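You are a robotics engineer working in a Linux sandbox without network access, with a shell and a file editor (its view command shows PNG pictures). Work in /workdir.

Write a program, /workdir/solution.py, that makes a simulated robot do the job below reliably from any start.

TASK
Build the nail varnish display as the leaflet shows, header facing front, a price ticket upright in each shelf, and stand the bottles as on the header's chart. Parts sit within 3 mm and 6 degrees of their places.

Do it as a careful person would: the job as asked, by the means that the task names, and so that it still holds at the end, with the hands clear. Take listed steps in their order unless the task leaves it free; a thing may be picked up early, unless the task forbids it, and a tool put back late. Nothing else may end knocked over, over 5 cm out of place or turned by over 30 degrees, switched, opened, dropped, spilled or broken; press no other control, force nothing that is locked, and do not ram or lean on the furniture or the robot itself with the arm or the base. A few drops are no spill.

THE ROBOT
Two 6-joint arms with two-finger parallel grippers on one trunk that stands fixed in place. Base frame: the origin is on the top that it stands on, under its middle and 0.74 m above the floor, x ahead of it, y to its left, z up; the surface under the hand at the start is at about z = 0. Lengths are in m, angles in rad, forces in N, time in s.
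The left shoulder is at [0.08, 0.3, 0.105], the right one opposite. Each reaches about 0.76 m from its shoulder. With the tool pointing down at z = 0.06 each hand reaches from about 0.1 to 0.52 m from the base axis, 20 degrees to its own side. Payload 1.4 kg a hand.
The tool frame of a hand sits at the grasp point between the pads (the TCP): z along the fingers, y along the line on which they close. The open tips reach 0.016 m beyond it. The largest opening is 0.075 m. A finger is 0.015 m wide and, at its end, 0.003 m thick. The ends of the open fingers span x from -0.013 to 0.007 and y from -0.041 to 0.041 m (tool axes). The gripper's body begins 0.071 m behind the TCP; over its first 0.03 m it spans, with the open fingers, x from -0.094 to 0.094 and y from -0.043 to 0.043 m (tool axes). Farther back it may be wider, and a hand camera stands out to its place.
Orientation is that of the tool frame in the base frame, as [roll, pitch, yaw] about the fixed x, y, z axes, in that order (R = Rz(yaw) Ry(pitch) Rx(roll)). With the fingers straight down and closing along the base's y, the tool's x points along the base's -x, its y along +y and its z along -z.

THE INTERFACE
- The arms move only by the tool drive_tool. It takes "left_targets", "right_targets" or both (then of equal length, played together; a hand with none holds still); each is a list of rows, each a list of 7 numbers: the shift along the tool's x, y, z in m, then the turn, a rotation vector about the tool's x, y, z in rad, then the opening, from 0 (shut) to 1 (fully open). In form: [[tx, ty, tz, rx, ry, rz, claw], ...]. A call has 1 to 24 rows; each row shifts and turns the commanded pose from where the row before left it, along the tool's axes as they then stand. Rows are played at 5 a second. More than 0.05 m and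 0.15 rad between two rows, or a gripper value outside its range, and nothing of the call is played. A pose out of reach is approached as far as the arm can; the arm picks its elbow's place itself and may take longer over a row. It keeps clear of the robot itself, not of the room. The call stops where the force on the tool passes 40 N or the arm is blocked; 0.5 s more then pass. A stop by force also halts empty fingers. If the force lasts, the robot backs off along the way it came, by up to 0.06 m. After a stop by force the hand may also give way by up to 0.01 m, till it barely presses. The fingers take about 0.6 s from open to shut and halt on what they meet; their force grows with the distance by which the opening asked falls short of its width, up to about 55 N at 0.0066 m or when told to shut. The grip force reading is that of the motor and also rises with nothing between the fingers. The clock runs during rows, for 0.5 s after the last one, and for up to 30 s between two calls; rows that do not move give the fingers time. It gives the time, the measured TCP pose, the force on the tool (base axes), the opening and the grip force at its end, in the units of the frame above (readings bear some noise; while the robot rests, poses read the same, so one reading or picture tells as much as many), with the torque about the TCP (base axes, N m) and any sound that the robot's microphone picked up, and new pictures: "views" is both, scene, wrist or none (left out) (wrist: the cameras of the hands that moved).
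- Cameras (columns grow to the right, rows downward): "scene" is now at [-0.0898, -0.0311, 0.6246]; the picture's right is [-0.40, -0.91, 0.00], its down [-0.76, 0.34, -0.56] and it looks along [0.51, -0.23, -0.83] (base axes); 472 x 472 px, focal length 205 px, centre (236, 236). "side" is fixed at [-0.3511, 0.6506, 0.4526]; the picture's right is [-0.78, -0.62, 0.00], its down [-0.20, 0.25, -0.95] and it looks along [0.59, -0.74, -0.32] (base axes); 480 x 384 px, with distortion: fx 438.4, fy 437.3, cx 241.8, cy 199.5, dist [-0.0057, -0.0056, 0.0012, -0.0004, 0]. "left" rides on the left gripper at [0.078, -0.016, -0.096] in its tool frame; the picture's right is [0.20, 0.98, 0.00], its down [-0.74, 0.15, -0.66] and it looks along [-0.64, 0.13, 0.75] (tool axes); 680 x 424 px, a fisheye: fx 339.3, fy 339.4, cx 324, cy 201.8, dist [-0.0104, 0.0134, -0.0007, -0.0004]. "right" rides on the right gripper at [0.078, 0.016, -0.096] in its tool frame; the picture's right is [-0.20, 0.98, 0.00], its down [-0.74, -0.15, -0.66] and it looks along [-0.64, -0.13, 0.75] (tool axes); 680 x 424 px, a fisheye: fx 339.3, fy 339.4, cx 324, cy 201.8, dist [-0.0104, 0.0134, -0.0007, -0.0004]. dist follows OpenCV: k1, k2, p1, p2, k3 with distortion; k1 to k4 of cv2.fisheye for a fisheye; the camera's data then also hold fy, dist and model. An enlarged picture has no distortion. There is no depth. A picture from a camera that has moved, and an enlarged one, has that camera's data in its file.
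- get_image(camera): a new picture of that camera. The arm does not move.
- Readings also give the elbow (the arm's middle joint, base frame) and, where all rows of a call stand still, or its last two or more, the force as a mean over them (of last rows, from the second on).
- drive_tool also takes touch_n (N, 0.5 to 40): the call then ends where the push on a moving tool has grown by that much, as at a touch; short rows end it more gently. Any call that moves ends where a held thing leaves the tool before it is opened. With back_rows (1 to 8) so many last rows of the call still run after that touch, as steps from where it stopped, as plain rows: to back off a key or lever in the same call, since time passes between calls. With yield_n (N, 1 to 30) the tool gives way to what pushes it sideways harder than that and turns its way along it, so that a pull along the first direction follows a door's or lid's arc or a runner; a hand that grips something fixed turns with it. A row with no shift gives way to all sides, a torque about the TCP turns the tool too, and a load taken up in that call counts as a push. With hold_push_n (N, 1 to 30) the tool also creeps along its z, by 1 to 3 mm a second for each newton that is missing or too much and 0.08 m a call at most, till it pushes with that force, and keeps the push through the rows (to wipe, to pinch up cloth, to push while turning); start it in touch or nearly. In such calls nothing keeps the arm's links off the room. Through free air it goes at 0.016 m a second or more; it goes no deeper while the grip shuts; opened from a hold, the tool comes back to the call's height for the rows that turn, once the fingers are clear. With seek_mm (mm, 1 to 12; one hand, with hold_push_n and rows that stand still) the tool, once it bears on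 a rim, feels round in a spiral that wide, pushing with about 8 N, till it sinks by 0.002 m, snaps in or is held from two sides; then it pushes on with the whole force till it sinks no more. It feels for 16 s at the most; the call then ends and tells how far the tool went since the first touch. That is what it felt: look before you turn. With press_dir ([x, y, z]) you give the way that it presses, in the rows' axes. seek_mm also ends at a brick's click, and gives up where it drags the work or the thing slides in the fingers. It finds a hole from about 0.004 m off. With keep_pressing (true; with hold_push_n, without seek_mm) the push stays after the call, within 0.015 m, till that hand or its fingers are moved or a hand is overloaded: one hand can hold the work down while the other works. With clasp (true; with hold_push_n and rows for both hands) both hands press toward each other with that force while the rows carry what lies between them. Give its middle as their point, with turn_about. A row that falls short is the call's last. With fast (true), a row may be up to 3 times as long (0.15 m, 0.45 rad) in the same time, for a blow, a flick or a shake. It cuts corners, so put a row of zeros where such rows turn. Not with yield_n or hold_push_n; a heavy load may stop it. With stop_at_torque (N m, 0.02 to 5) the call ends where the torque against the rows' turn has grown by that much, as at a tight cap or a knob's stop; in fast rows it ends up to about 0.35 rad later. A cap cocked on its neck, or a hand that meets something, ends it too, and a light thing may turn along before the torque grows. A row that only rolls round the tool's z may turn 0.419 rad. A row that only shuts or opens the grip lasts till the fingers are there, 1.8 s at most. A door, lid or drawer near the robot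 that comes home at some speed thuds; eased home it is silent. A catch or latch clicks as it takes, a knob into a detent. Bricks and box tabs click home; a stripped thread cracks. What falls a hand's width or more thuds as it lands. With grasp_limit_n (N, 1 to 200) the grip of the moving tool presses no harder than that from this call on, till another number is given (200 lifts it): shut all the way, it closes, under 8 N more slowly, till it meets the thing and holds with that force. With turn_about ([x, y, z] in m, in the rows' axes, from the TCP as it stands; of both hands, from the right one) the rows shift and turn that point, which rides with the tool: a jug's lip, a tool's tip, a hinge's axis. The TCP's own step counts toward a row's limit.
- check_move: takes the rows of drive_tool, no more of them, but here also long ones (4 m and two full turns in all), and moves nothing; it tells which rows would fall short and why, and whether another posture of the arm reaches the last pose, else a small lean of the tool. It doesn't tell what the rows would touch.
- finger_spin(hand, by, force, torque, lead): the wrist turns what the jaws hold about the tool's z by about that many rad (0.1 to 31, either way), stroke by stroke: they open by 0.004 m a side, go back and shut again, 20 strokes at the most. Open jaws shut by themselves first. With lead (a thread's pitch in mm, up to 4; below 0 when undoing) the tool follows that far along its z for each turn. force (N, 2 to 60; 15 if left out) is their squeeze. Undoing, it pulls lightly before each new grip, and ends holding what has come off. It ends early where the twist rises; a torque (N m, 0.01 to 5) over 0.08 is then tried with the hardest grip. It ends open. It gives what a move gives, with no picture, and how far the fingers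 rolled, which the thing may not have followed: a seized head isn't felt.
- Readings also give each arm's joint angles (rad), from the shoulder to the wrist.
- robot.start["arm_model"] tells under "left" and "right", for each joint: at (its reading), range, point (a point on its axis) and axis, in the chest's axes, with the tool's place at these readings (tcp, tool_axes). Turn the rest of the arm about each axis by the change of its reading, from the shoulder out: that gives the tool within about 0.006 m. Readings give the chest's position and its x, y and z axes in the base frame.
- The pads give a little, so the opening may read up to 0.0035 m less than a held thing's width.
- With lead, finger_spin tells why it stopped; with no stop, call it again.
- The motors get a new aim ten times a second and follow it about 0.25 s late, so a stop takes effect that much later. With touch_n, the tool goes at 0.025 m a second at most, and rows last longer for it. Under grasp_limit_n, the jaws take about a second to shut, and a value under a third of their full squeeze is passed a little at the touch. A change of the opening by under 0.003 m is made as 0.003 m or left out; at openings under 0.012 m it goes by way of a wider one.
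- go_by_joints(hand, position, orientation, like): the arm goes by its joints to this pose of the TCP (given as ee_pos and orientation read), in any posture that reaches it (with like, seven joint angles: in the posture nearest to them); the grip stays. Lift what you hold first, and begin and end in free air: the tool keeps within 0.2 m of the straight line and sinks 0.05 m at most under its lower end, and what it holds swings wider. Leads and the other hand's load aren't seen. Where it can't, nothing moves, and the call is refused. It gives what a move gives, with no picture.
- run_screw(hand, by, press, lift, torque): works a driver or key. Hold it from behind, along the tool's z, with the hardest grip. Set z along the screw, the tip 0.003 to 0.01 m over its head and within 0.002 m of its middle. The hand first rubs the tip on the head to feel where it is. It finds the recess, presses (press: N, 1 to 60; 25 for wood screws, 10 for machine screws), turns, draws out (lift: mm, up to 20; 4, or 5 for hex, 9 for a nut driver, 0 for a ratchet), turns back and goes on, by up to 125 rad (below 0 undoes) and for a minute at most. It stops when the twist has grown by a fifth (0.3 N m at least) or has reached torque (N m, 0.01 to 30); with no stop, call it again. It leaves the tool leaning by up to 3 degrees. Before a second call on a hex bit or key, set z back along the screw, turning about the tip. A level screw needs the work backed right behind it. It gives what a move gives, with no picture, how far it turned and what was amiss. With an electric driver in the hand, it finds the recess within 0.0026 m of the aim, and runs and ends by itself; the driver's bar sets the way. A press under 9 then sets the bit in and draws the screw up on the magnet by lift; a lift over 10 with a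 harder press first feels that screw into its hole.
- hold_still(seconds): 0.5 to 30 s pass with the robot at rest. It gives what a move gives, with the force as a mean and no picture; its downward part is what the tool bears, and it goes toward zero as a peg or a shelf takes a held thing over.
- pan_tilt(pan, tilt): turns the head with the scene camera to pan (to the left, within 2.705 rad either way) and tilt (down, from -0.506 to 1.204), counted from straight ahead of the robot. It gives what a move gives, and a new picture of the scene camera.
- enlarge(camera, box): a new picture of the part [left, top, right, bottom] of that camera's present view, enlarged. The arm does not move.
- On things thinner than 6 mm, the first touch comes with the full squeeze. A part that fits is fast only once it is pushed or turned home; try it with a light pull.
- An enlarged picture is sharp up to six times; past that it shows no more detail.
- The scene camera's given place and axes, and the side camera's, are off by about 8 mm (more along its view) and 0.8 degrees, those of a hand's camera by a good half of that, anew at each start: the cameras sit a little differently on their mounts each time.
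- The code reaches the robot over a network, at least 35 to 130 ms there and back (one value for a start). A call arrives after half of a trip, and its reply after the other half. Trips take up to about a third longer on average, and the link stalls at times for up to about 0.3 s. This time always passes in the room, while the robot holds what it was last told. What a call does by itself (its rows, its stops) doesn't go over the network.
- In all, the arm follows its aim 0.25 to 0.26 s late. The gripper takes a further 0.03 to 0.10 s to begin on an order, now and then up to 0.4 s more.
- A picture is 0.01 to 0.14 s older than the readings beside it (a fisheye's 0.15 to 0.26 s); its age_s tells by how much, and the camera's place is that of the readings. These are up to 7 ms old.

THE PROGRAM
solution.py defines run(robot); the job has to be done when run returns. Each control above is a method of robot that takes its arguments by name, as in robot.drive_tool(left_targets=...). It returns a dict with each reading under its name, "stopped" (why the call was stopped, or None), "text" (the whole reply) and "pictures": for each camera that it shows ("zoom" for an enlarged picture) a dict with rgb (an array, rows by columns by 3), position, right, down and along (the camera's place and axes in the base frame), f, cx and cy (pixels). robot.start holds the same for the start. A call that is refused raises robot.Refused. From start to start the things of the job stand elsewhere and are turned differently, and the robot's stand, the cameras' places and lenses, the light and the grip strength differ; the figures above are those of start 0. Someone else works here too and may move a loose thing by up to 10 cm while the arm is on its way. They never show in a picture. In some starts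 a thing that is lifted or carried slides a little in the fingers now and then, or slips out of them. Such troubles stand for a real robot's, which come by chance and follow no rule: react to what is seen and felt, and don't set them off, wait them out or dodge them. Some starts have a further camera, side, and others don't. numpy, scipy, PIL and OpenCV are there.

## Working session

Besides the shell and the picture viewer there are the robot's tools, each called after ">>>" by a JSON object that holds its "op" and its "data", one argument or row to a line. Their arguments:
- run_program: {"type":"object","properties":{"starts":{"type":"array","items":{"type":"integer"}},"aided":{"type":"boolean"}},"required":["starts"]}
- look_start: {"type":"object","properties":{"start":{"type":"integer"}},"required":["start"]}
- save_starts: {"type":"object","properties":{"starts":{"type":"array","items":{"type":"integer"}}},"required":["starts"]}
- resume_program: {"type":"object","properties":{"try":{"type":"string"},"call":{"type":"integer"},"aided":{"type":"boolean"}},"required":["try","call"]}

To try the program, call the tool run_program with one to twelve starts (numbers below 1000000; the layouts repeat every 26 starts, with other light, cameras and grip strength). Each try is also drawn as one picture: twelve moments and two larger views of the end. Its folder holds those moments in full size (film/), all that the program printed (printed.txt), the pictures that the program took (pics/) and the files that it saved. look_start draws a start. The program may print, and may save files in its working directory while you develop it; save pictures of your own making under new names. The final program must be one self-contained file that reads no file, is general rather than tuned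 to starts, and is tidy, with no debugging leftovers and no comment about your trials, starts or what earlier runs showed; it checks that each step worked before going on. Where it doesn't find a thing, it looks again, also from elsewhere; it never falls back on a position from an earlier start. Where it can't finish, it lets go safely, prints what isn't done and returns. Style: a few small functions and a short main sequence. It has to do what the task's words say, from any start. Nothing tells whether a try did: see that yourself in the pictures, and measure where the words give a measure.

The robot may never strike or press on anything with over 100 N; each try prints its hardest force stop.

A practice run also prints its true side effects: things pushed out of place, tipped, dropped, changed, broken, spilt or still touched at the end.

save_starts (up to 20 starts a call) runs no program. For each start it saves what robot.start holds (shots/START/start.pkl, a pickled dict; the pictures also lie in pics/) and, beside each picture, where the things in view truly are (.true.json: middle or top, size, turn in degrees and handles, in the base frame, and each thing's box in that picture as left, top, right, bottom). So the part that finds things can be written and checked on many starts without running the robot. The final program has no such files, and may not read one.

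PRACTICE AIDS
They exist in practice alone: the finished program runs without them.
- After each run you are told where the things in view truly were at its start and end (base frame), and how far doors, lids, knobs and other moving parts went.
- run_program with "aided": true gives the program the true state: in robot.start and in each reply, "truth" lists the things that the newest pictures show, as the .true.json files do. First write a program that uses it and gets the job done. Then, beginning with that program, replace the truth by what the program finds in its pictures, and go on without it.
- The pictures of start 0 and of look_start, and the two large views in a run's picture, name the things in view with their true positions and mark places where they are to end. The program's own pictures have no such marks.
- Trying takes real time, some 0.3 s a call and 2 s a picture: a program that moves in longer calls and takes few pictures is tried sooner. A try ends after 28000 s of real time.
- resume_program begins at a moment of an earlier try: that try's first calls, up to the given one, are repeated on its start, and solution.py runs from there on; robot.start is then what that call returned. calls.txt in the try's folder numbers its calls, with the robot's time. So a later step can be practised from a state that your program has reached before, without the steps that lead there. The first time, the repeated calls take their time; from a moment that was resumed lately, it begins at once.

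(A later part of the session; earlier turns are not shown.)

```bash
cd /workdir; cat src/3_vision.py src/4_arm.py
```

```text
# ---------------------------------------------------------------- vision

TINTS = {'pink': (305, 368, .12, .75), 'purple': (250, 305, .2, 1), 'yellow': (44, 70, .5, 1), 'white': (0, 360, 0, .3),
         'any': (0, 360, 0, 1)}


class View:
    """A pinhole picture with its camera's pose, and the balls of the robot that may hide things in it."""

    def __init__(self, image, pose, lens, balls):
        self.image = cv2.GaussianBlur(image.astype(np.float32), (0, 0), .7)
        self.pose, self.focal, self.centre, self.balls = pose, lens[0, 0], lens[:2, 2], balls
        self.size, self.maps = np.array(image.shape[1::-1]), {}

    @property
    def eye(self):
        return self.pose[:3, 3]

    def pixels(self, points):
        local = (points - self.eye) @ self.pose[:3, :3]
        return self.focal * local[..., :2] / np.maximum(local[..., 2:], 1e-4) + self.centre

    def shows(self, points):
        pixels = self.pixels(points)
        return ((pixels > 3) & (pixels < self.size - 4)).all(-1)

    def sees(self, points, boxes):
        seen = self.shows(points)
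        seen[seen] = ~behind_boxes(self.eye, points[seen], boxes, .7 * MM) & ~behind_balls(self.eye, points[seen], self.balls, 1.5 * MM)
        return seen

    def colours(self, pixels):
        spots = pixels.reshape(len(pixels), -1, 2).astype(np.float32)
        found = cv2.remap(self.image, spots, None, cv2.INTER_LINEAR, borderMode=cv2.BORDER_REPLICATE)
        return found.reshape(pixels.shape[:-1] + (3,))

    def look_up(self, table, pixels, shrink=1, layer=0):
        x, y = (np.clip((pixels[..., k] + .5) / shrink, 0, table.shape[2 - k] - 1).astype(int) for k in (0, 1))
        return table[layer, y, x]

    def tinted(self, tint, points):
        """Whether the picture has this tint at, or right beside, the points."""
        if tint not in self.maps:
            hue, saturation, value = cv2.split(cv2.cvtColor(self.image, cv2.COLOR_RGB2HSV))
            low, high, pale, deep = TINTS[tint]
            mask = ((hue - low) % 360 <= high - low) & (saturation >= pale) & (saturation <= deep) & (value > 25)
            self.maps[tint] = np.pad(ndimage.maximum_filter(mask, 5)[1:-1, 1:-1], 1)[None]
        return self.look_up(self.maps[tint], self.pixels(points))

    def edginess(self, shrink):
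        """For eight directions, how strong an edge runs that way at each pixel of the shrunken picture."""
        if shrink not in self.maps:
            small = cv2.resize(self.image, None, fx=1 / shrink, fy=1 / shrink, interpolation=cv2.INTER_AREA)
            dx, dy = cv2.Sobel(small, -1, 1, 0) / 8, cv2.Sobel(small, -1, 0, 1) / 8
            xx, xy, yy = (dx * dx).sum(-1), (dx * dy).sum(-1), (dy * dy).sum(-1)
            strength, layers = np.sqrt(xx + yy), []
            for sin, cos in ((np.sin(a), np.cos(a)) for a in np.arange(8) * np.pi / 8):
                share = (xx * sin ** 2 - 2 * xy * sin * cos + yy * cos ** 2) / (xx + yy + 1e-6)
                layers.append(np.pad(cv2.GaussianBlur(share ** 3 * strength / (strength + 8), (0, 0), 1)[1:-1, 1:-1], 1))
            self.maps[shrink] = np.array(layers, np.float32)
        return self.maps[shrink]


def facing(view, kind, poses):
    """Bottles are turned about their axis to face the camera; other parts stay as they are."""
    if kind != 'bottle':
        return poses
    eye = inv(poses) @ np.r_[view.eye, 1]
    return poses @ frame(turn=Z * np.arctan2(eye[..., :1], -eye[..., 1:2]))


def seen_edges(view, shape, pose, boxes):
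    """Points and directions, in the part's axes, of the edges in view, and their share of those that face the camera."""
    points, along, face, other_face, rounding = np.split(shape.edges, [3, 6, 9, 12], 1)
    eye = apply(inv(pose), view.eye)
    sight = unit(eye - points)
    a, b = (face * sight).sum(1), (other_face * sight).sum(1)
    outward = unit(np.cross(along, sight))
    outward *= np.sign((outward * (face + other_face)).sum(1))[:, None]
    points = points + rounding * (np.where((a * b < 0)[:, None], outward, unit(face + other_face)) - face - other_face)
    turned_to = (np.maximum(a, b) > .05) & ((a == b) | ~behind_boxes(eye, points, shape.boxes, -.4 * MM))
    seen = np.flatnonzero(turned_to)[view.sees(apply(pose, points[turned_to]), boxes)]
    return points[seen], along[seen], len(seen) / max(1, turned_to.sum())


def edge_scores(view, points, along, poses, step, faces=None):
    """How well edges lie on the picture's edges at each pose, with a tolerance of about half a step."""
    depth = max((poses[:, :3, 3].mean(0) - view.eye) @ view.pose[:3, 2], distance(poses, view.pose).mean() / 2)
    shrink = int(np.clip(round(.6 * step * view.focal / depth), 1, 8))
    scores = []
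    for some in np.array_split(poses, len(poses) // 2000 + 1):
        pixels = view.pixels(apply(some, points))
        run = view.pixels(apply(some, points + along * MM)) - pixels
        layer = np.round(np.arctan2(run[..., 1], run[..., 0]) * 8 / np.pi).astype(int) % 8
        found = view.look_up(view.edginess(shrink), pixels, shrink, layer)
        if faces is not None:
            sight = (inv(some) @ np.r_[view.eye, 1])[:, None, :3] - points
            found = found * (np.maximum((sight * faces[:, :3]).sum(-1), (sight * faces[:, 3:]).sum(-1)) > 0)
        scores.append(found.mean(1))
    return np.concatenate(scores)


def edge_offsets(view, pixels, normals, reach):
    """Places and weights of the picture's edges along each normal."""
    steps = np.arange(-reach - 2, reach + 3)
    sideways = np.array([-1.5, 0, 1.5])[:, None] * (normals[:, ::-1] * [-1, 1])[:, None, None]
    patch = view.colours(pixels[:, None, None] + steps[:, None, None] * normals[:, None, None] + sideways)
    slope = np.linalg.norm((patch[:, 2:] - patch[:, :-2]).mean(2), axis=-1) / 2
    askew = np.linalg.norm(patch[:, 2:-2, 2] - patch[:, 2:-2, 0], axis=-1) / 3
    a, b, c = slope[:, :-2], slope[:, 1:-1], slope[:, 2:]
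    peak = (b > a) & (b >= c) & (b > 1)
    weights = peak * b / (b + 2.5) * b ** 2 / (b ** 2 + 6 * askew ** 2 + 1e-6)
    return steps[2:-2] + peak * .5 * (a - c) / np.minimum(a - 2 * b + c, -1e-6), weights


class Fit:
    """A part's pose pulled from a start onto the picture's edges, and toward a guess that has the given covariance.

    It tells how well the edges match, what share of them is seen, and whether the part would be in plain view.
    """

    def __init__(self, view, kind, start, guess, covariance, boxes):
        self.pose, self.quality, self.seen, self.plain, shape = start, 0, 0, False, SHAPES[kind]
        points, along, share = seen_edges(view, shape, start, boxes)
        if len(points) < 12:
            return
        prior, rows = 4 * np.linalg.inv(covariance), np.arange(len(points))
        for width in (3, 2, 1.5, 1, 1):
            world = apply(self.pose, points)
            pixels = view.pixels(world)
            normals = unit(view.pixels(apply(self.pose, points + along * 1e-4)) - pixels)[:, ::-1] * [1, -1]
            places, weights = edge_offsets(view, pixels, normals, int(2.5 * width) + 2)
            local = (world - view.eye) @ view.pose[:3, :3]
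            pull = view.focal / local[:, 2:] * np.c_[normals, -(normals * local[:, :2]).sum(1) / local[:, 2]]
            pull = pull @ view.pose[:3, :3].T @ self.pose[:3, :3]
            jacobian, drift, step = np.c_[pull, np.cross(points, pull)], offset(guess, self.pose), np.zeros(6)
            for _ in range(4):
                match = weights * np.exp(-.5 * ((places - (jacobian @ step)[:, None]) / width) ** 2)
                best = match.argmax(1)
                weighted = jacobian.T * match[rows, best] / width ** 2
                step = np.linalg.solve(weighted @ jacobian + prior, weighted @ places[rows, best] - prior @ drift)
            self.pose = self.pose @ twist(step)
        spots = apply(self.pose, shape.tinted)
        tinted = view.tinted(shape.tint, spots[view.sees(spots, boxes)])
        self.quality = match[rows, best].mean() * min(1, (tinted.sum() + 2) / (.85 * len(tinted) + 2))
        self.seen = share
        self.plain = share > .5 and breadth(view.eye, kind, start) > .3 and local[:, 2].mean() / view.focal < 1.15 * MM
        self.covariance = 4 * np.linalg.inv(weighted @ jacobian + prior)


def best_apart(poses, scores, count, apart):
    """The best poses, none of which lies like a better one."""
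    marks = np.c_[poses[:, :3, 3], poses[:, :3, 0] * 40 * MM]
    scores, chosen = scores.copy(), []
    while len(chosen) < count and scores.max() > 0:
        chosen.append(scores.argmax())
        scores[np.linalg.norm(marks - marks[chosen[-1]], axis=1) < apart] = 0
    return poses[chosen]


def track(view, kind, guess, covariance, boxes):
    """The best fit among poses that are drawn ever more closely round the guess."""
    turned_back = inv(facing(view, kind, guess)) @ guess
    guess, covariance = guess @ inv(turned_back), restated(covariance, turned_back)
    points, along, _ = seen_edges(view, SHAPES[kind], guess, boxes)
    starts = [guess]
    if len(points) >= 12:
        thin, root = len(points) // 120 + 1, np.linalg.cholesky(covariance)
        step = np.sqrt(np.trace(covariance[:3, :3]) + np.trace(covariance[3:, 3:]) * (points ** 2).sum(1).mean()) / 4
        draws = np.zeros((30, 6))
        for scale in .4 ** np.arange(1 + max(0, np.log(step / MM) / np.log(2.5))):
            draws = np.repeat(draws, int(30 + 120 * scale * min(1, step / (8 * MM))), 0)
            draws += scale * RANDOM.normal(size=draws.shape) @ root.T
            scores = edge_scores(view, points[::thin], along[::thin], guess @ twist(draws), step * scale)
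            draws = draws[np.argsort(-scores)[:30]]
        starts += list(best_apart(guess @ twist(draws), np.arange(30., 0, -1), 4, MM))
    fits = [Fit(view, kind, start, guess, covariance, boxes) for start in starts]
    drifts = [offset(guess, fit.pose) for fit in fits]
    best = fits[np.argmax([fit.quality - .004 * drift @ np.linalg.solve(covariance, drift) for fit, drift in zip(fits, drifts)])]
    best.pose = best.pose @ turned_back
    return best


def spread(shifts, turns):
    """A covariance from deviations in mm and degrees."""
    return np.diag(np.r_[np.multiply(shifts, MM), np.multiply(turns, DEG)] ** 2)


def resting_spread(kind):
    leans = {'side': (1, 2), 'header': (2, 1), 'ticket': (4, 1)}.get(kind, (.7, .7))
    return spread((4, 4, 2), (*leans, .01 if kind == 'bottle' else 2))


def breadth(eye, kind, poses):
    """How large a part looks from the eye, as a share of its largest face: little where it is seen edge-on."""
    size = np.ptp(SHAPES[kind].edges[:, :3], axis=0)
    return abs(unit((inv(poses) @ np.r_[eye, 1])[..., :3] - Z * size[2] / 2)) @ (size.min() / size)


def detect(view, kind, boxes, places):
    """Fits, best first, of parts of one kind that rest at any of the places, turned any way."""
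    shape, poses = SHAPES[kind], []
    places = places + Z * rest_height(kind)
    places = places[box_distance(places, boxes) > 8 * MM]
    for yaw in [0] if kind == 'bottle' else np.arange(0, 360, 4) * DEG:
        turned = apply(frame(turn=Z * yaw), shape.tinted)
        left = places[view.tinted(shape.tint, places + turned[0])]
        left = left[view.tinted(shape.tint, left[:, None] + turned).mean(1) > .8]
        poses.append(frame(left, Z * yaw))
    poses = np.concatenate(poses)
    for count, keep in ((25, 3000), (200, 1000)):
        if not len(poses):
            return []
        poses = facing(view, kind, poses)
        edges = shape.edges[::len(shape.edges) // count + 1]
        scores = edge_scores(view, edges[:, :3], edges[:, 3:6], poses, 3 * MM * (2 if count < 50 else 1), edges[:, 6:12])
        scores *= breadth(view.eye, kind, poses) ** .15
        best = np.argsort(-scores)[:keep]
        poses, scores = poses[best], scores[best]
    fits = []
    for pose in best_apart(poses, scores, 6 + 3 * COUNTS[kind], 9 * MM):
        hidden_by = np.vstack([boxes, placed(shape.holder, pose)])
        fits.append(track(view, kind, pose, resting_spread(kind) / 4, hidden_by))
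    return sorted(fits, key=lambda fit: -fit.quality * breadth(view.eye, kind, fit.pose) ** .15)


# ---------------------------------------------------------------- the arms

UPPER_ARM, FOREARM, WRIST, ELBOW_KINK = .264, .2522, .074, .2403
WRIST_TO_TCP = np.array([.044, 0, .1663])
JOINT_RANGE = np.array([(-2.5, 2.5), (-1.536, 2.059), (ELBOW_KINK + .1, 3.054), (-1.536, 1.536), (-1.536, 1.536), (-2.059, 2.059)])
PARKED = np.array([0, -40, 72, 20, 0, 0]) * DEG
FRICTION = np.array([.25, -.7, .9, -.65, .7, .55]) * DEG  # dead band of each joint, signed to shake against each other
STIFFNESS = np.array([8, 8, 8, 2, 1, 1])  # of the joints, relative to each other
WIDEST, LENS = 75 * MM, np.array([.078, 0, -.096])


def link_poses(joints):
    """Upper arm, forearm, wrist and tool, from a point on the turning axis at shoulder height."""
    q = np.moveaxis(np.asarray(joints), -1, 0)[..., None]
    upper = frame(turn=Z * q[0]) @ frame(X * .02, Y * q[1])
    fore = upper @ frame(Z * UPPER_ARM, Y * (q[2] - ELBOW_KINK))
    wrist = fore @ frame(Z * FOREARM, Y * (q[3] + ELBOW_KINK))
    return upper, fore, wrist, wrist @ frame(Z * WRIST, -X * q[4]) @ frame(turn=Z * q[5]) @ frame(WRIST_TO_TCP)


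def joints_for(tool):
    """The inverse of link_poses; a pose out of reach gives a straight elbow."""
    axes = tool[..., :3, :3]
    x, y, z = np.moveaxis(tool[..., :3, 3] - axes @ WRIST_TO_TCP, -1, 0)
    swing = np.arctan2(y, x)
    cos, sin = np.cos(swing)[..., None], np.sin(swing)[..., None]
    out, side, up = cos * axes[..., 0, :] + sin * axes[..., 1, :], cos * axes[..., 1, :] - sin * axes[..., 0, :], axes[..., 2, :]
    pitch = np.arctan2(out[..., 2], up[..., 2]) % (2 * np.pi)
    across = np.cos(pitch)[..., None] * out - np.sin(pitch)[..., None] * up
    r, h = np.hypot(x, y) - .02 - WRIST * np.sin(pitch), z - WRIST * np.cos(pitch)
    bend = np.arccos(np.clip((r * r + h * h - UPPER_ARM ** 2 - FOREARM ** 2) / (2 * UPPER_ARM * FOREARM), -1, 1))
    shoulder = np.arctan2(r, h) - np.arctan2(FOREARM * np.sin(bend), UPPER_ARM + FOREARM * np.cos(bend))
    return np.stack([swing, shoulder, bend + ELBOW_KINK, pitch - shoulder - bend - ELBOW_KINK,
                     np.arcsin(np.clip(side[..., 2], -1, 1)), np.arctan2(-across[..., 1], across[..., 0])], -1)


def row_of_balls(a, b, radius):
    count = int(np.linalg.norm(np.subtract(b, a)) / max(1.4 * radius, 4)) + 2
    return np.c_[np.linspace(a, b, count), np.full(count, radius)] * MM


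def hand_balls(side):
    """The gripper's body, its motor and the camera on its stalk."""
    body = [row_of_balls((x, -29, -76), (x, 29, -76), 15) for x in (-82, -60, -44, -26, -7)]
    return np.vstack(body + [row_of_balls((-44, 0, -110), (-44, 0, -175), 31), row_of_balls((-85, -8, -102), (-85, 8, -102), 16),
                             row_of_balls((-15, 0, -125), (70, side * 15, -114), 8), np.array([89, side * 18, -110, 19]) * MM])


FINGER_ROWS = ((14.5, -4, 1.5), (9, -9, 2), (2, -16, 2.5), (-6, -23, 3.2), (-15, -31, 4.8), (-26, -40, 7), (-38, -52, 10),
               (-52, -75, 13), (-61, -9, 17))
FINGER_BALLS = np.vstack([row_of_balls((7 - r, way * r, z), (back, way * r, z), r) for z, back, r in FINGER_ROWS for way in (-1, 1)])
ARM_BALLS = (row_of_balls((0, 0, -60), (0, 0, 0), 50), row_of_balls((0, 0, 50), (0, 0, 264), 40),
             row_of_balls((-45, 0, 30), (0, 0, 252), 42), row_of_balls((-55, 0, 74), (55, 0, 74), 33))
STAND_BALLS, INNER_BALLS = len(ARM_BALLS[0]) + 1, sum(map(len, ARM_BALLS))
MAST = boxes_of([(-45, 45, -45, 45, 0, 30), (-200, 25, -35, 35, 0, 700)])
# The robot keeps these balls on its hand away from its mast, its stands' plates and its upper arm.
GUARD_BALLS = np.array([(-22, 0, -18, 51), (-40, 0, -78, 70), (90, 0, -110, 22)]) * MM
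GUARDED = np.vstack([MAST, boxes_of([(-103, 103, y - 115, y + 115, 0, 56) for y in (-300, 300)])])
GUARDED_ARM = np.vstack([row_of_balls((-20, 0, -10), (-20, 0, 0), 75), row_of_balls((0, 0, 50), (0, 0, 264), 44)])


class Arm:
    """One arm. Its joints and tool pose are the true ones, as far as the calibration knows them.

    The errors are six numbers each for its stand, its camera's mount, its joints, and the joints' passing play.
    """

    def __init__(self, robot, name, errors):
        self.robot, self.name, self.errors, self.hand = robot, name, errors, hand_balls(1 if name == 'right' else -1)
        points = np.array(robot.start['arm_model'][name]['point'])
        self.shoulder = frame(np.r_[points[0, :2], points[1, 2]] + robot.start['chest position'])
        self.opening, self.load, self.hold, self.bias, self.calibrated = WIDEST, None, None, np.zeros(6), False
        self.read(robot.start)
        self.aim = self.reading

    def read(self, reply):
        self.reading = frame(reply[self.name + '_ee_pos'], Rotation.from_euler('xyz', reply[self.name + '_orientation']).as_rotvec())
        self.gap, self.force = reply[self.name + '_finger_gap'], np.array(reply[self.name + '_force'])
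        if self.load:
            self.load.pose = self.tool @ self.hold

    @property
    def stand(self):
        return self.shoulder @ twist(self.errors[:6])

    @property
    def misreading(self):
        return self.errors[12:18] + self.errors[18:]

    @property
    def joints(self):
        return joints_for(inv(self.shoulder) @ self.reading) + self.misreading

    @property
    def aimed(self):
        return joints_for(inv(self.shoulder) @ self.aim) + self.misreading - self.bias

    @property
    def tool(self):
        return self.tool_at(self.joints)

    def tool_at(self, joints):
        return self.stand @ link_poses(joints)[3]

    def solve(self, tools):
        return joints_for(inv(self.stand) @ tools)

    def leeway(self, joints):
        """How far, in rad, the joints are from their stops, from a straight elbow and from a wrist over the shoulder."""
        read = joints - self.misreading
        slopes = np.sin(np.cumsum(read[..., 1:4], -1) - [0, ELBOW_KINK, 0])
        straight = (np.minimum(joints, read)[..., 2] - ELBOW_KINK - .15) / 2
        room = np.minimum(read - JOINT_RANGE[:, 0], JOINT_RANGE[:, 1] - read).min(-1)
        return np.minimum(np.minimum(room, straight), 4 * slopes @ [UPPER_ARM, FOREARM, WRIST])

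    def guard_room(self, joints):
        """How far the hand is from where the robot would stop it for coming too near to itself."""
        upper, *_, tool = link_poses(joints + self.bias - self.misreading)
        to_arm = np.linalg.norm(apply(inv(upper) @ tool, GUARD_BALLS[:, :3])[..., None, :] - GUARDED_ARM[:, :3], axis=-1) - GUARDED_ARM[:, 3]
        to_body = box_distance(apply(self.shoulder @ tool, GUARD_BALLS[:, :3]), GUARDED)
        return (np.minimum(to_arm.min(-1), to_body) - GUARD_BALLS[:, 3]).min(-1)

    def balls(self, joints, gap, laden=False):
        """Centres and radii of balls that cover the stand, the arm, the hand, the load if asked, and the fingers."""
        links = [self.stand @ pose for pose in link_poses(joints)]
        tool = links[-1]
        parts = [*zip([np.broadcast_to(self.stand, tool.shape)] + links, ARM_BALLS + (self.hand,)), (tool, FINGER_BALLS)]
        if laden and self.load:
            parts.insert(-1, (tool @ self.hold, SHAPES[self.load.kind].balls))
        centres = [apply(pose, balls[:, :3]) for pose, balls in parts]
        centres[-1] += np.sign(FINGER_BALLS[:, 1:2]) * (np.asarray(gap)[..., None] / 2 * tool[..., :3, 1])[..., None, :]
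        return np.concatenate(centres, -2), np.concatenate([balls[:, 3] for _, balls in parts])

    def true_camera(self, given):
        """The true pose of a hand camera's picture, from the pose that came with it."""
        lens = frame(apply(inv(self.reading), given[:3, 3]))
        return self.tool @ lens @ twist(self.errors[6:12]) @ inv(lens) @ inv(self.reading) @ given

    def play(self, path, **options):
        """Sends a row for each set of joints, or several where the step is long."""
        aims, opening = [self.aim], float(np.clip(self.opening / WIDEST, 0, 1))
        for aim in self.shoulder @ link_poses(np.clip(np.array(path) + self.bias - self.misreading, *JOINT_RANGE.T))[3]:
            step = offset(aims[-1], aim)
            for left in range(int(max(np.linalg.norm(step[:3]) / .048, np.linalg.norm(step[3:]) / .145)) + 1, 0, -1):
                aims.append(aims[-1] @ twist(offset(aims[-1], aim) / left))
        for some in (aims[first:first + 25] for first in range(0, len(aims) - 1, 24)):
            rows = {self.name + '_targets': [[*map(float, offset(a, b)), opening] for a, b in zip(some, some[1:])]}
            if 'fall short' in self.robot.check_move(**rows)['text']:
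                raise Trouble(f'the {self.name} arm cannot go there')
            reply = self.robot.drive_tool(**rows, **options)
            self.read(reply)
            self.aim = self.reading if reply['stopped'] else some[-1]
            if reply['stopped']:
                raise Trouble(f'{self.name} arm: {reply["stopped"]}')

    def glide(self, path, shake=1.):
        """Follows a path. A shake on every joint takes the friction out of them; it fades at the end."""
        sizes = np.broadcast_to(shake, len(path))
        sizes = np.r_[sizes[0] / 2, sizes[1:], sizes[-1] * np.array([.85, .7, .55, .4] if sizes[-1] else []), 0, 0]
        path = np.array([*path] + [path[-1]] * (len(sizes) - len(path)))
        shaken = path + (2.7 * sizes * (-1) ** np.arange(len(path)))[:, None] * FRICTION
        self.play(np.where(self.guard_room(shaken)[:, None] > 0, shaken, path))

    def line(self, step, *poses):
        """Joints along the straight ways from where the tool is through these poses."""
        tools = []
        for start, end in zip((self.tool, *poses), poses):
            move = offset(start, end)
            count = int(np.hypot(np.linalg.norm(move[:3]), .2 * np.linalg.norm(move[3:])) / step) + 1
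            tools += list(start @ twist(np.linspace(0, 1, count + 1)[1:, None] * move))
        return self.solve(np.array(tools))

    def give(self):
        """How the joints yield to a push on the load from below, for each metre that the load is raised by it."""
        heights = (self.tool_at(self.joints + 1e-4 * np.eye(7, 6)) @ self.hold)[:, 2, 3]
        slopes = (heights[:6] - heights[6]) / 1e-4
        return slopes / STIFFNESS / (slopes ** 2 / STIFFNESS).sum()

    def settle(self, goal, tolerance=MM):
        """Glides to a tool pose nearby, in free air, and learns the bias that brings the joints exactly there."""
        for gain in (.8, .5, .35):
            self.glide(self.line(4.5 * MM, *[goal] * 4))
            miss = offset(self.tool, goal)
            miss = np.linalg.norm(miss[:3]) + .05 * np.linalg.norm(miss[3:])
            limit = (6 if self.load and self.load.kind == 'base' else 1.5) * DEG
            self.bias = np.clip(self.bias + gain * min(1, miss / (2 * MM)) * (self.solve(goal) - self.joints), -limit, limit)
            if miss < tolerance:
                break

    def holds(self, width):
        return self.gap > max(width / 4, width - 5 * MM)

    def grip(self, opening, force=200):
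        self.opening = opening
        self.play([self.aimed] * (3 if force > 55 else 7), grasp_limit_n=force)
```

```bash
cd /workdir; cat src/5_world.py
```

```text
# ---------------------------------------------------------------- what the robot knows

TABLE = (0, .75, -.95, .65)  # the stretch of x and y that is surveyed
ROBOT_FOOT = boxes_of([(0, 60, -430, 430, 0, 30), (0, 100, 175, 425, 0, 5), (0, 100, -425, -175, 0, 5)])
GOOD_FIT, LOST_FIT = .45, .3


class Thing:
    """A part, with the holder that it came in and, once it is built in, the number of its seat."""

    def __init__(self, kind, pose, eye):
        self.kind, self.pose, self.seat, self.colours, self.weights = kind, pose, None, [], []
        self.racked, self.surveyed, self.first_seen_from, self.vagueness = True, None, eye, np.inf
        self.sure, self.inspections = False, 0

    @property
    def boxes(self):
        return placed(SHAPES[self.kind].boxes, self.pose)

    @property
    def holder(self):
        return placed(SHAPES[self.kind].holder, self.levelled) if self.racked else NO_BOXES

    @property
    def levelled(self):
        return frame([*self.pose[:2, 3], rest_height(self.kind)], Z * yaw_of(self.pose))

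    def sighted(self, view, pose):
        """Takes a pose that is news, or seen from nearer and steeper. A find is sure once it is seen from a second side."""
        sight = view.eye - pose[:3, 3]
        self.sure |= unit(sight) @ unit(self.first_seen_from - pose[:3, 3]) < np.cos(15 * DEG)
        vagueness = max(.3, sight @ sight / max(sight[2], MM))
        news = distance(pose, self.pose) > 16 * MM * vagueness or pose[:3, 0] @ self.pose[:3, 0] < 0
        if vagueness < 1.2 * self.vagueness or news or self.seat is not None:
            self.pose, self.vagueness = pose, vagueness

    def note_colours(self, view, boxes):
        """Notes a bottle's colour, or those of the header's chart, apart from how brightly they are lit."""
        if self.kind in ('bottle', 'header'):
            points = apply(facing(view, self.kind, self.pose), VARNISH if self.kind == 'bottle' else CHART)
            seen, rgb = view.sees(points, boxes), view.colours(view.pixels(points))
            shades = rgb / (rgb.max(1, keepdims=True) + 30)
            if self.kind == 'bottle' and seen.mean() > .6:
                self.colours.append(np.median(shades[seen], 0))
            elif self.kind == 'header' and seen.all() and unit(points[4] - view.eye) @ self.pose[:3, 1] > .3:
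                self.colours.append(shades)
            self.weights += [distance(self.pose, view.pose) ** -2] * (len(self.colours) - len(self.weights))


def boxes_of_all(things):
    return np.vstack([NO_BOXES] + [thing.boxes for thing in things])


def camera_pose(picture):
    axes = np.c_[picture['right'], picture['down'], picture['along']]
    return frame(picture['position'], Rotation.from_matrix(axes).as_rotvec())


def lens_matrix(picture):
    return np.array([[picture['f'], 0, picture['cx'] - .5], [0, picture['f'], picture['cy'] - .5], [0, 0, 1]])


def table_mosaic(robot, balls):
    """Enlarged pieces of the scene camera's picture, joined into a view straight down with 1 mm to a pixel."""
    whole = robot.get_image(camera='scene')['pictures']['scene']
    eye, side = np.array(whole['position']), whole['rgb'].shape[1] // 4
    pose, lens = frame(eye, np.pi * unit(X - Y)), dict(f=eye[2] / MM, cx=(TABLE[3] - eye[1]) / MM, cy=800 - eye[0] / MM)
    wide = View(whole['rgb'], camera_pose(whole), lens_matrix(whole), balls)
    table = grid(np.arange(.05, TABLE[1], .02), np.arange(*TABLE[2:], .02), [0])
    corners = np.unique(wide.pixels(table[wide.shows(table)]) // side, axis=0).astype(int) * side
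    pieces = [robot.enlarge(camera='scene', box=[x, y, x + side, y + side])['pictures']['zoom'] for x, y in corners.tolist()]
    mosaic = None
    for piece in [whole] + pieces:
        warp = lens_matrix(piece) @ camera_pose(piece)[:3, :3].T @ pose[:3, :3] @ inv(lens_matrix(lens))
        image = np.dstack([piece['rgb'], np.ones(piece['rgb'].shape[:2])]).astype(np.float32)
        image = cv2.warpPerspective(image, warp, (1600, 900), flags=cv2.INTER_LINEAR | cv2.WARP_INVERSE_MAP)
        image, covered = image[..., :3], image[..., 3] > .999
        if mosaic is None:
            mosaic = image
        elif covered.any():
            mosaic[covered] = image[covered] * mosaic[covered].mean() / image[covered].mean()
    return View(mosaic, pose, lens_matrix(lens), balls)


class Room:
    """Everything that is no part of the job, as tall as it could be from how it covers the bare table in the mosaic."""
    CELL, CORNER = 10 * MM, np.array([-.3, TABLE[2], 0])
    CELLS = CORNER + CELL * grid(range(115), range(160), range(60)).reshape(115, 160, 60, 3)

    def __init__(self, view):
        self.view, self.fields = view, {}
        self.floor = grid(np.arange(*TABLE[:2], 5 * MM), np.arange(*TABLE[2:], 5 * MM), [0]).reshape(150, -1, 3)
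        hue, saturation, value = cv2.split(cv2.cvtColor(view.colours(view.pixels(self.floor)), cv2.COLOR_RGB2HSV))
        tints = np.dstack([np.cos(hue * DEG), np.sin(hue * DEG)]) * saturation[..., None]
        middle = (self.floor[..., 0] < .5) & (abs(self.floor[..., 1]) < .4)
        usual = np.median(tints[middle], 0)
        bare = np.linalg.norm(tints - usual, axis=-1) < .35 * np.linalg.norm(usual)
        self.bare = ndimage.median_filter(bare & (value > .35 * np.median(value[middle])), 3)
        self.armed = behind_balls(view.eye, self.floor, view.balls, 25 * MM)

    def places(self, reach, boxes):
        """Points of the table, 3 mm apart, that are within reach of where it is bare or hidden by the boxes."""
        near = ndimage.distance_transform_edt(~self.free_floor(boxes)) * 5 * MM <= reach
        points = grid(np.arange(.02, TABLE[1], 3 * MM), np.arange(*TABLE[2:], 3 * MM), [0])
        return points[self.on_floor(near, points)]

    def hiding_places(self, boxes):
        """Points of the table where the mosaic shows something else, and where nothing known stands."""
        points = self.places(.03, boxes)[::23]
        return points[~self.on_floor(self.bare, points) & (box_distance(points, boxes) > 15 * MM)]

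    def free_floor(self, boxes):
        hidden = self.armed | behind_boxes(self.view.eye, self.floor, boxes, 14 * MM)
        nearest = ndimage.distance_transform_edt(hidden, return_distances=False, return_indices=True)
        on_table = np.maximum.accumulate((self.bare & ~self.armed).sum(0) > 10)
        return self.bare[tuple(nearest)] & on_table

    def on_floor(self, mask, points):
        cells = np.round((points[..., :2] - self.floor[0, 0, :2]) / (5 * MM)).astype(int) + 1
        return np.pad(mask, 1)[np.clip(cells[..., 0], 1, len(mask) + 1), np.clip(cells[..., 1], 0, mask.shape[1] + 1)]

    def rebuild(self, boxes, arms):
        """For each arm, a field of distances to the room, the mast and the other arm where that is parked."""
        cells, eye, ahead = self.CELLS, self.view.eye, np.clip(self.CELLS, [.04, -1, 0], [1, 1, .5])
        covered = ~self.on_floor(self.free_floor(boxes), eye + (ahead - eye) * eye[2] / (eye[2] - ahead[..., 2:]))
        filled = np.logical_and.accumulate(covered, 2)
        filled[..., 15:] = ndimage.grey_opening(filled[..., 15:], (4, 4, 1))  # what is thin is not taken to be tall
        for level in range(60):  # the leaflets at the back lean away
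            filled[80:, :, level] &= np.roll(filled[..., level], round(level * np.tan(20 * DEG)), 0)[80:]
        filled |= box_distance(cells, MAST) == 0
        for arm, other in (arms, arms[::-1]):
            taken = filled.copy()
            for centre, radius in zip(*other.balls(PARKED, WIDEST)):
                i, j, k = (slice(max(0, n - 6), n + 7) for n in np.round((centre - self.CORNER) / self.CELL).astype(int))
                taken[i, j, k] |= np.linalg.norm(cells[i, j, k] - centre, axis=-1) < radius + self.CELL
            self.fields[arm.name] = (ndimage.distance_transform_edt(~taken) - .5).astype(np.float32) * self.CELL

    def block(self, boxes):
        for field in self.fields.values():
            field[..., :20] = np.minimum(field[..., :20], box_distance(self.CELLS[:, :, :20], boxes))

    def clearance(self, arm, points):
        cells = np.moveaxis((points - self.CORNER) / self.CELL, -1, 0)
        return ndimage.map_coordinates(self.fields[arm.name], cells, order=1, mode='nearest')


class World:
    """The things, the room and the arms, with a Kalman filter over the arms' errors and the place of the display's base."""

    def __init__(self, robot):
        self.robot, self.things, self.holders, self.room, self.site = robot, [], ROBOT_FOOT[1:], None, None
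        self.errors, self.covariance, self.scene_error, self.setbacks = np.zeros(54), np.zeros((54, 54)), np.eye(4), 0
        self.arms = [Arm(robot, name, self.errors[24 * k:24 * k + 24]) for k, name in enumerate(('left', 'right'))]
        own = block_diag(spread((7,) * 3, (.5,) * 3), spread((4,) * 3, (1,) * 3), np.eye(6) * (2.2 * DEG) ** 2)
        self.covariance[:42, :42] = block_diag(own, np.zeros((6, 6)), own)
        stands = np.r_[0:6, 24:30]
        shared = np.vstack([np.block([[np.eye(3), -np.cross(arm.shoulder[:3, 3], np.eye(3)).T], [np.zeros((3, 3)), np.eye(3)]])
                            for arm in self.arms])
        self.covariance[np.ix_(stands, stands)] += shared @ spread((10, 10, 3), (1.4, 1.4, 1)) @ shared.T

    def of(self, kind):
        return [thing for thing in self.things if thing.kind == kind]

    def loose(self, kind):
        return [thing for thing in self.of(kind) if thing.seat is None]

    def seated(self, kind, number):
        return next((thing for thing in self.of(kind) if thing.seat == number), None)

    def seat(self, kind, number):
        return self.base.pose @ SEATS[kind][number]

    def holding(self, thing):
        return any(arm.load is thing for arm in self.arms)

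    def movable(self, *without):
        """The things that can be put aside."""
        return [thing for thing in self.loose('bottle') + self.loose('shelf') if thing not in without]

    def missing(self):
        return [kind for kind, count in COUNTS.items() if len(self.of(kind)) < count]

    @property
    def ready_arms(self):
        return [arm for arm in self.arms if arm.calibrated]

    @property
    def base(self):
        return self.of('base')[0]

    def boxes(self, *without):
        return np.vstack([self.holders, *(thing.holder for thing in self.things),
                          boxes_of_all(thing for thing in self.things if thing not in without)])

    def robot_balls(self):
        return np.vstack([np.column_stack(arm.balls(arm.joints, arm.gap)) for arm in self.arms])

    def survey(self):
        """Finds the things and the room with the scene camera, while the arms are parked."""
        view = table_mosaic(self.robot, self.robot_balls())
        view.pose = view.pose @ self.scene_error
        self.room = Room(view)
        if self.of('base'):
            self.find_display(view)
        fits = self.observe(view, [thing for thing in self.things if thing.kind != 'base' and not self.holding(thing)])
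        self.discover(view)
        for thing in self.things:
            thing.surveyed = thing.pose if thing not in fits else fits[thing].pose if fits[thing].quality > GOOD_FIT else None
        self.map_room()

    def find_display(self, view):
        """Follows the base, with all that is built on it, if it has been shifted."""
        boxes = self.boxes(self.base, *(thing for thing in self.things if thing.seat is not None))
        near, *far = (track(view, 'base', self.base.pose, spread((size, size, 2), (.3, .3, size / 3)), boxes) for size in (4, 20, 50, 50))
        far = max(far, key=lambda fit: fit.quality)
        if far.quality > max(near.quality + .1, LOST_FIT):
            self.shift_display(far.pose)

    def shift_display(self, pose):
        self.move_base(frame([*pose[:2, 3], 0], Z * yaw_of(pose)))
        self.forget(48, spread((8, 8, 0), (0, 0, 3)))

    def align_scene(self):
        """Corrects the scene camera's pose so that it agrees with the hands' cameras on where the things are."""
        def misses(error):
            view.pose = given @ twist(error)
            return np.r_[(view.pixels(points) - pixels).ravel() / 4, error / np.repeat([10 * MM, DEG], 3)]

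        view, given = self.room.view, self.room.view.pose
        pairs = [[apply(pose, SHAPES[thing.kind].balls[[0, -1], :3]) for pose in (thing.pose, thing.surveyed)]
                 for thing in self.things if thing.surveyed is not None]
        points, pixels = np.vstack([pair[0] for pair in pairs]), view.pixels(np.vstack([pair[1] for pair in pairs]))
        error = twist(least_squares(misses, np.zeros(6), loss='soft_l1').x)
        view.pose, self.scene_error = given @ error, self.scene_error @ error
        self.room = Room(view)

    def map_room(self):
        self.room.rebuild(np.vstack([self.boxes(), ROBOT_FOOT[:1]]), self.arms)

    def look(self, arm, things=None):
        """Takes a picture with a hand's camera and learns from it, of these things or of all; gives the view and the fits."""
        picture = self.robot.enlarge(camera=arm.name, box=[112, 0, 536, 424])['pictures']['zoom']
        given = camera_pose(picture)
        self.forget(24 * self.arms.index(arm) + 18, np.eye(6) * (.12 * DEG) ** 2)
        view = View(picture['rgb'], arm.true_camera(given), lens_matrix(picture), self.robot_balls())
        fits = {}
        if self.of('base') and arm.load is not self.base:
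            fits[self.base] = self.calibrate(arm, given, view)
            view.pose, view.balls = arm.true_camera(given), self.robot_balls()
        if arm.load:
            fits[arm.load] = self.follow_load(arm, view)
        if arm.calibrated:
            fits.update(self.observe(view, [thing for thing in (self.things if things is None else things) if thing not in fits]))
            if things is None:
                self.discover(view)
        return view, fits

    def follow_load(self, arm, view):
        """Finds how the load lies in the fingers, where it may have slid."""
        guess, boxes = arm.tool @ arm.hold, self.boxes(arm.load)
        for slide in (spread((3, 1, 3), (1, 3, 1)), spread((7, 1.5, 7), (2, 12, 2))):
            fit = track(view, arm.load.kind, guess, restated(slide, inv(arm.hold)), boxes)
            if fit.quality > GOOD_FIT:
                arm.load.pose, arm.hold = fit.pose, inv(arm.tool) @ fit.pose
                break
        return fit

    def forget(self, first, covariance):
        """Starts six of the filter's numbers afresh."""
        part = slice(first, first + 6)
        self.errors[part] = self.covariance[part] = self.covariance[:, part] = 0
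        self.covariance[part, part] = covariance

    def calibrate(self, arm, given, view):
        """Corrects the arm's errors and the base's place from where the base appears in the view."""
        def miss(errors):
            self.errors[:] = errors
            return offset(self.base.pose @ twist(errors[48:]), arm.true_camera(given) @ seen)

        seen, errors = inv(view.pose) @ self.base.pose, self.errors.copy()
        slopes = np.array([miss(errors + step) for step in 1e-5 * np.eye(len(errors))]).T / 1e-5
        self.errors[:] = errors
        self.covariance[48:, 48:] += spread((.2, .2, 0), (0, 0, .1))
        expected = slopes @ self.covariance @ slopes.T
        fit = track(view, 'base', self.base.pose, expected + spread((3, 3, 1), (.3, .3, 1)), self.boxes(self.base))
        if fit.quality < GOOD_FIT or fit.seen < .1:
            return fit
        seen, self.base.sure = inv(view.pose) @ fit.pose, True
        if miss(errors) @ np.linalg.solve(expected + fit.covariance, miss(errors)) > 30:
            self.covariance[48:, 48:] += spread((5, 5, 0), (0, 0, 2))
        gain = self.covariance @ slopes.T @ inv(slopes @ self.covariance @ slopes.T + fit.covariance)
        for _ in range(3):
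            now = self.errors.copy()
            self.errors[:] = errors - gain @ (miss(now) - slopes @ (now - errors))
        self.covariance -= gain @ slopes @ self.covariance
        self.covariance = (self.covariance + self.covariance.T) / 2
        self.move_base(self.base.pose @ twist(self.errors[48:]))
        self.errors[48:] = 0
        return fit

    def move_base(self, pose):
        change = pose @ inv(self.base.pose)
        for thing in self.things:
            if thing.kind == 'base' or thing.seat is not None:
                thing.pose = change @ thing.pose

    def locate(self, view, thing):
        """Fits a thing near where it should be; one that has not been handled yet may also stand the other way round."""
        boxes, covariance = self.boxes(thing), resting_spread(thing.kind) * (1 if thing.sure else 4)
        if thing.seat is not None:
            return track(view, thing.kind, self.seat(thing.kind, thing.seat), spread((2, 2, 2), (1.2, 1.2, 1)), boxes)
        guess = thing.pose if abs(thing.pose[2, 3] - rest_height(thing.kind)) > 12 * MM else thing.levelled
        fit = track(view, thing.kind, guess, covariance, boxes)
        if thing.racked and fit.plain and thing.kind in ('side', 'shelf', 'header'):
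            turned = track(view, thing.kind, guess @ frame(turn=Z * np.pi), 4 * resting_spread(thing.kind), boxes)
            return turned if turned.plain and turned.quality > fit.quality + .1 else fit
        return fit

    def observe(self, view, things):
        """Fits those of the things that should be in view; a loose one that is plainly not there is forgotten."""
        fits = {}
        for thing in things:
            fit = fits[thing] = self.locate(view, thing)
            if fit.quality > GOOD_FIT and (fit.seen > .15 if thing.sure else fit.plain):
                thing.sighted(view, fit.pose)
                thing.note_colours(view, self.boxes(thing))
            elif fit.quality < LOST_FIT and fit.plain and thing.seat is None and not self.holding(thing):
                self.remove(thing)
        return fits

    def discover(self, view):
        """Searches the view for the things that are not yet known."""
        for kind in sorted(self.missing(), key=('base', 'header', 'side', 'ticket', 'bottle', 'shelf').index):
            places = self.room.places({'base': .1, 'bottle': .02}.get(kind, .04), self.boxes())
            for fit in detect(view, kind, self.boxes(), places[view.shows(places)]):
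                thing = Thing(kind, fit.pose, view.eye)
                apart = box_distance(apply(fit.pose, SHAPES[kind].balls[:, :3]), boxes_of_all(self.things)) > SHAPES[kind].balls[:, 3]
                if fit.quality > GOOD_FIT and fit.plain and apart.all() and kind in self.missing():
                    thing.sighted(view, thing.levelled)
                    thing.note_colours(view, self.boxes())
                    self.things.append(thing)

    def remove(self, thing):
        """Forgets a thing; the arms keep off its place until the room is mapped anew."""
        self.things = [other for other in self.things if other is not thing]
        self.room.block(np.vstack([thing.boxes, thing.holder]))

    def bottle_seats(self):
        """Matches the loose bottles' colours to the chart's dots for the seats that are still empty."""
        bottles, seats = self.loose('bottle'), [n for n in range(COUNTS['bottle']) if not self.seated('bottle', n)]
        chart, *colours = (np.average(thing.colours, 0, thing.weights) for thing in self.of('header') + bottles)
        rows, columns = linear_sum_assignment(((chart[seats, None] - colours) ** 2).sum(-1))
        return {seats[row]: bottles[column] for row, column in zip(rows, columns)}
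```

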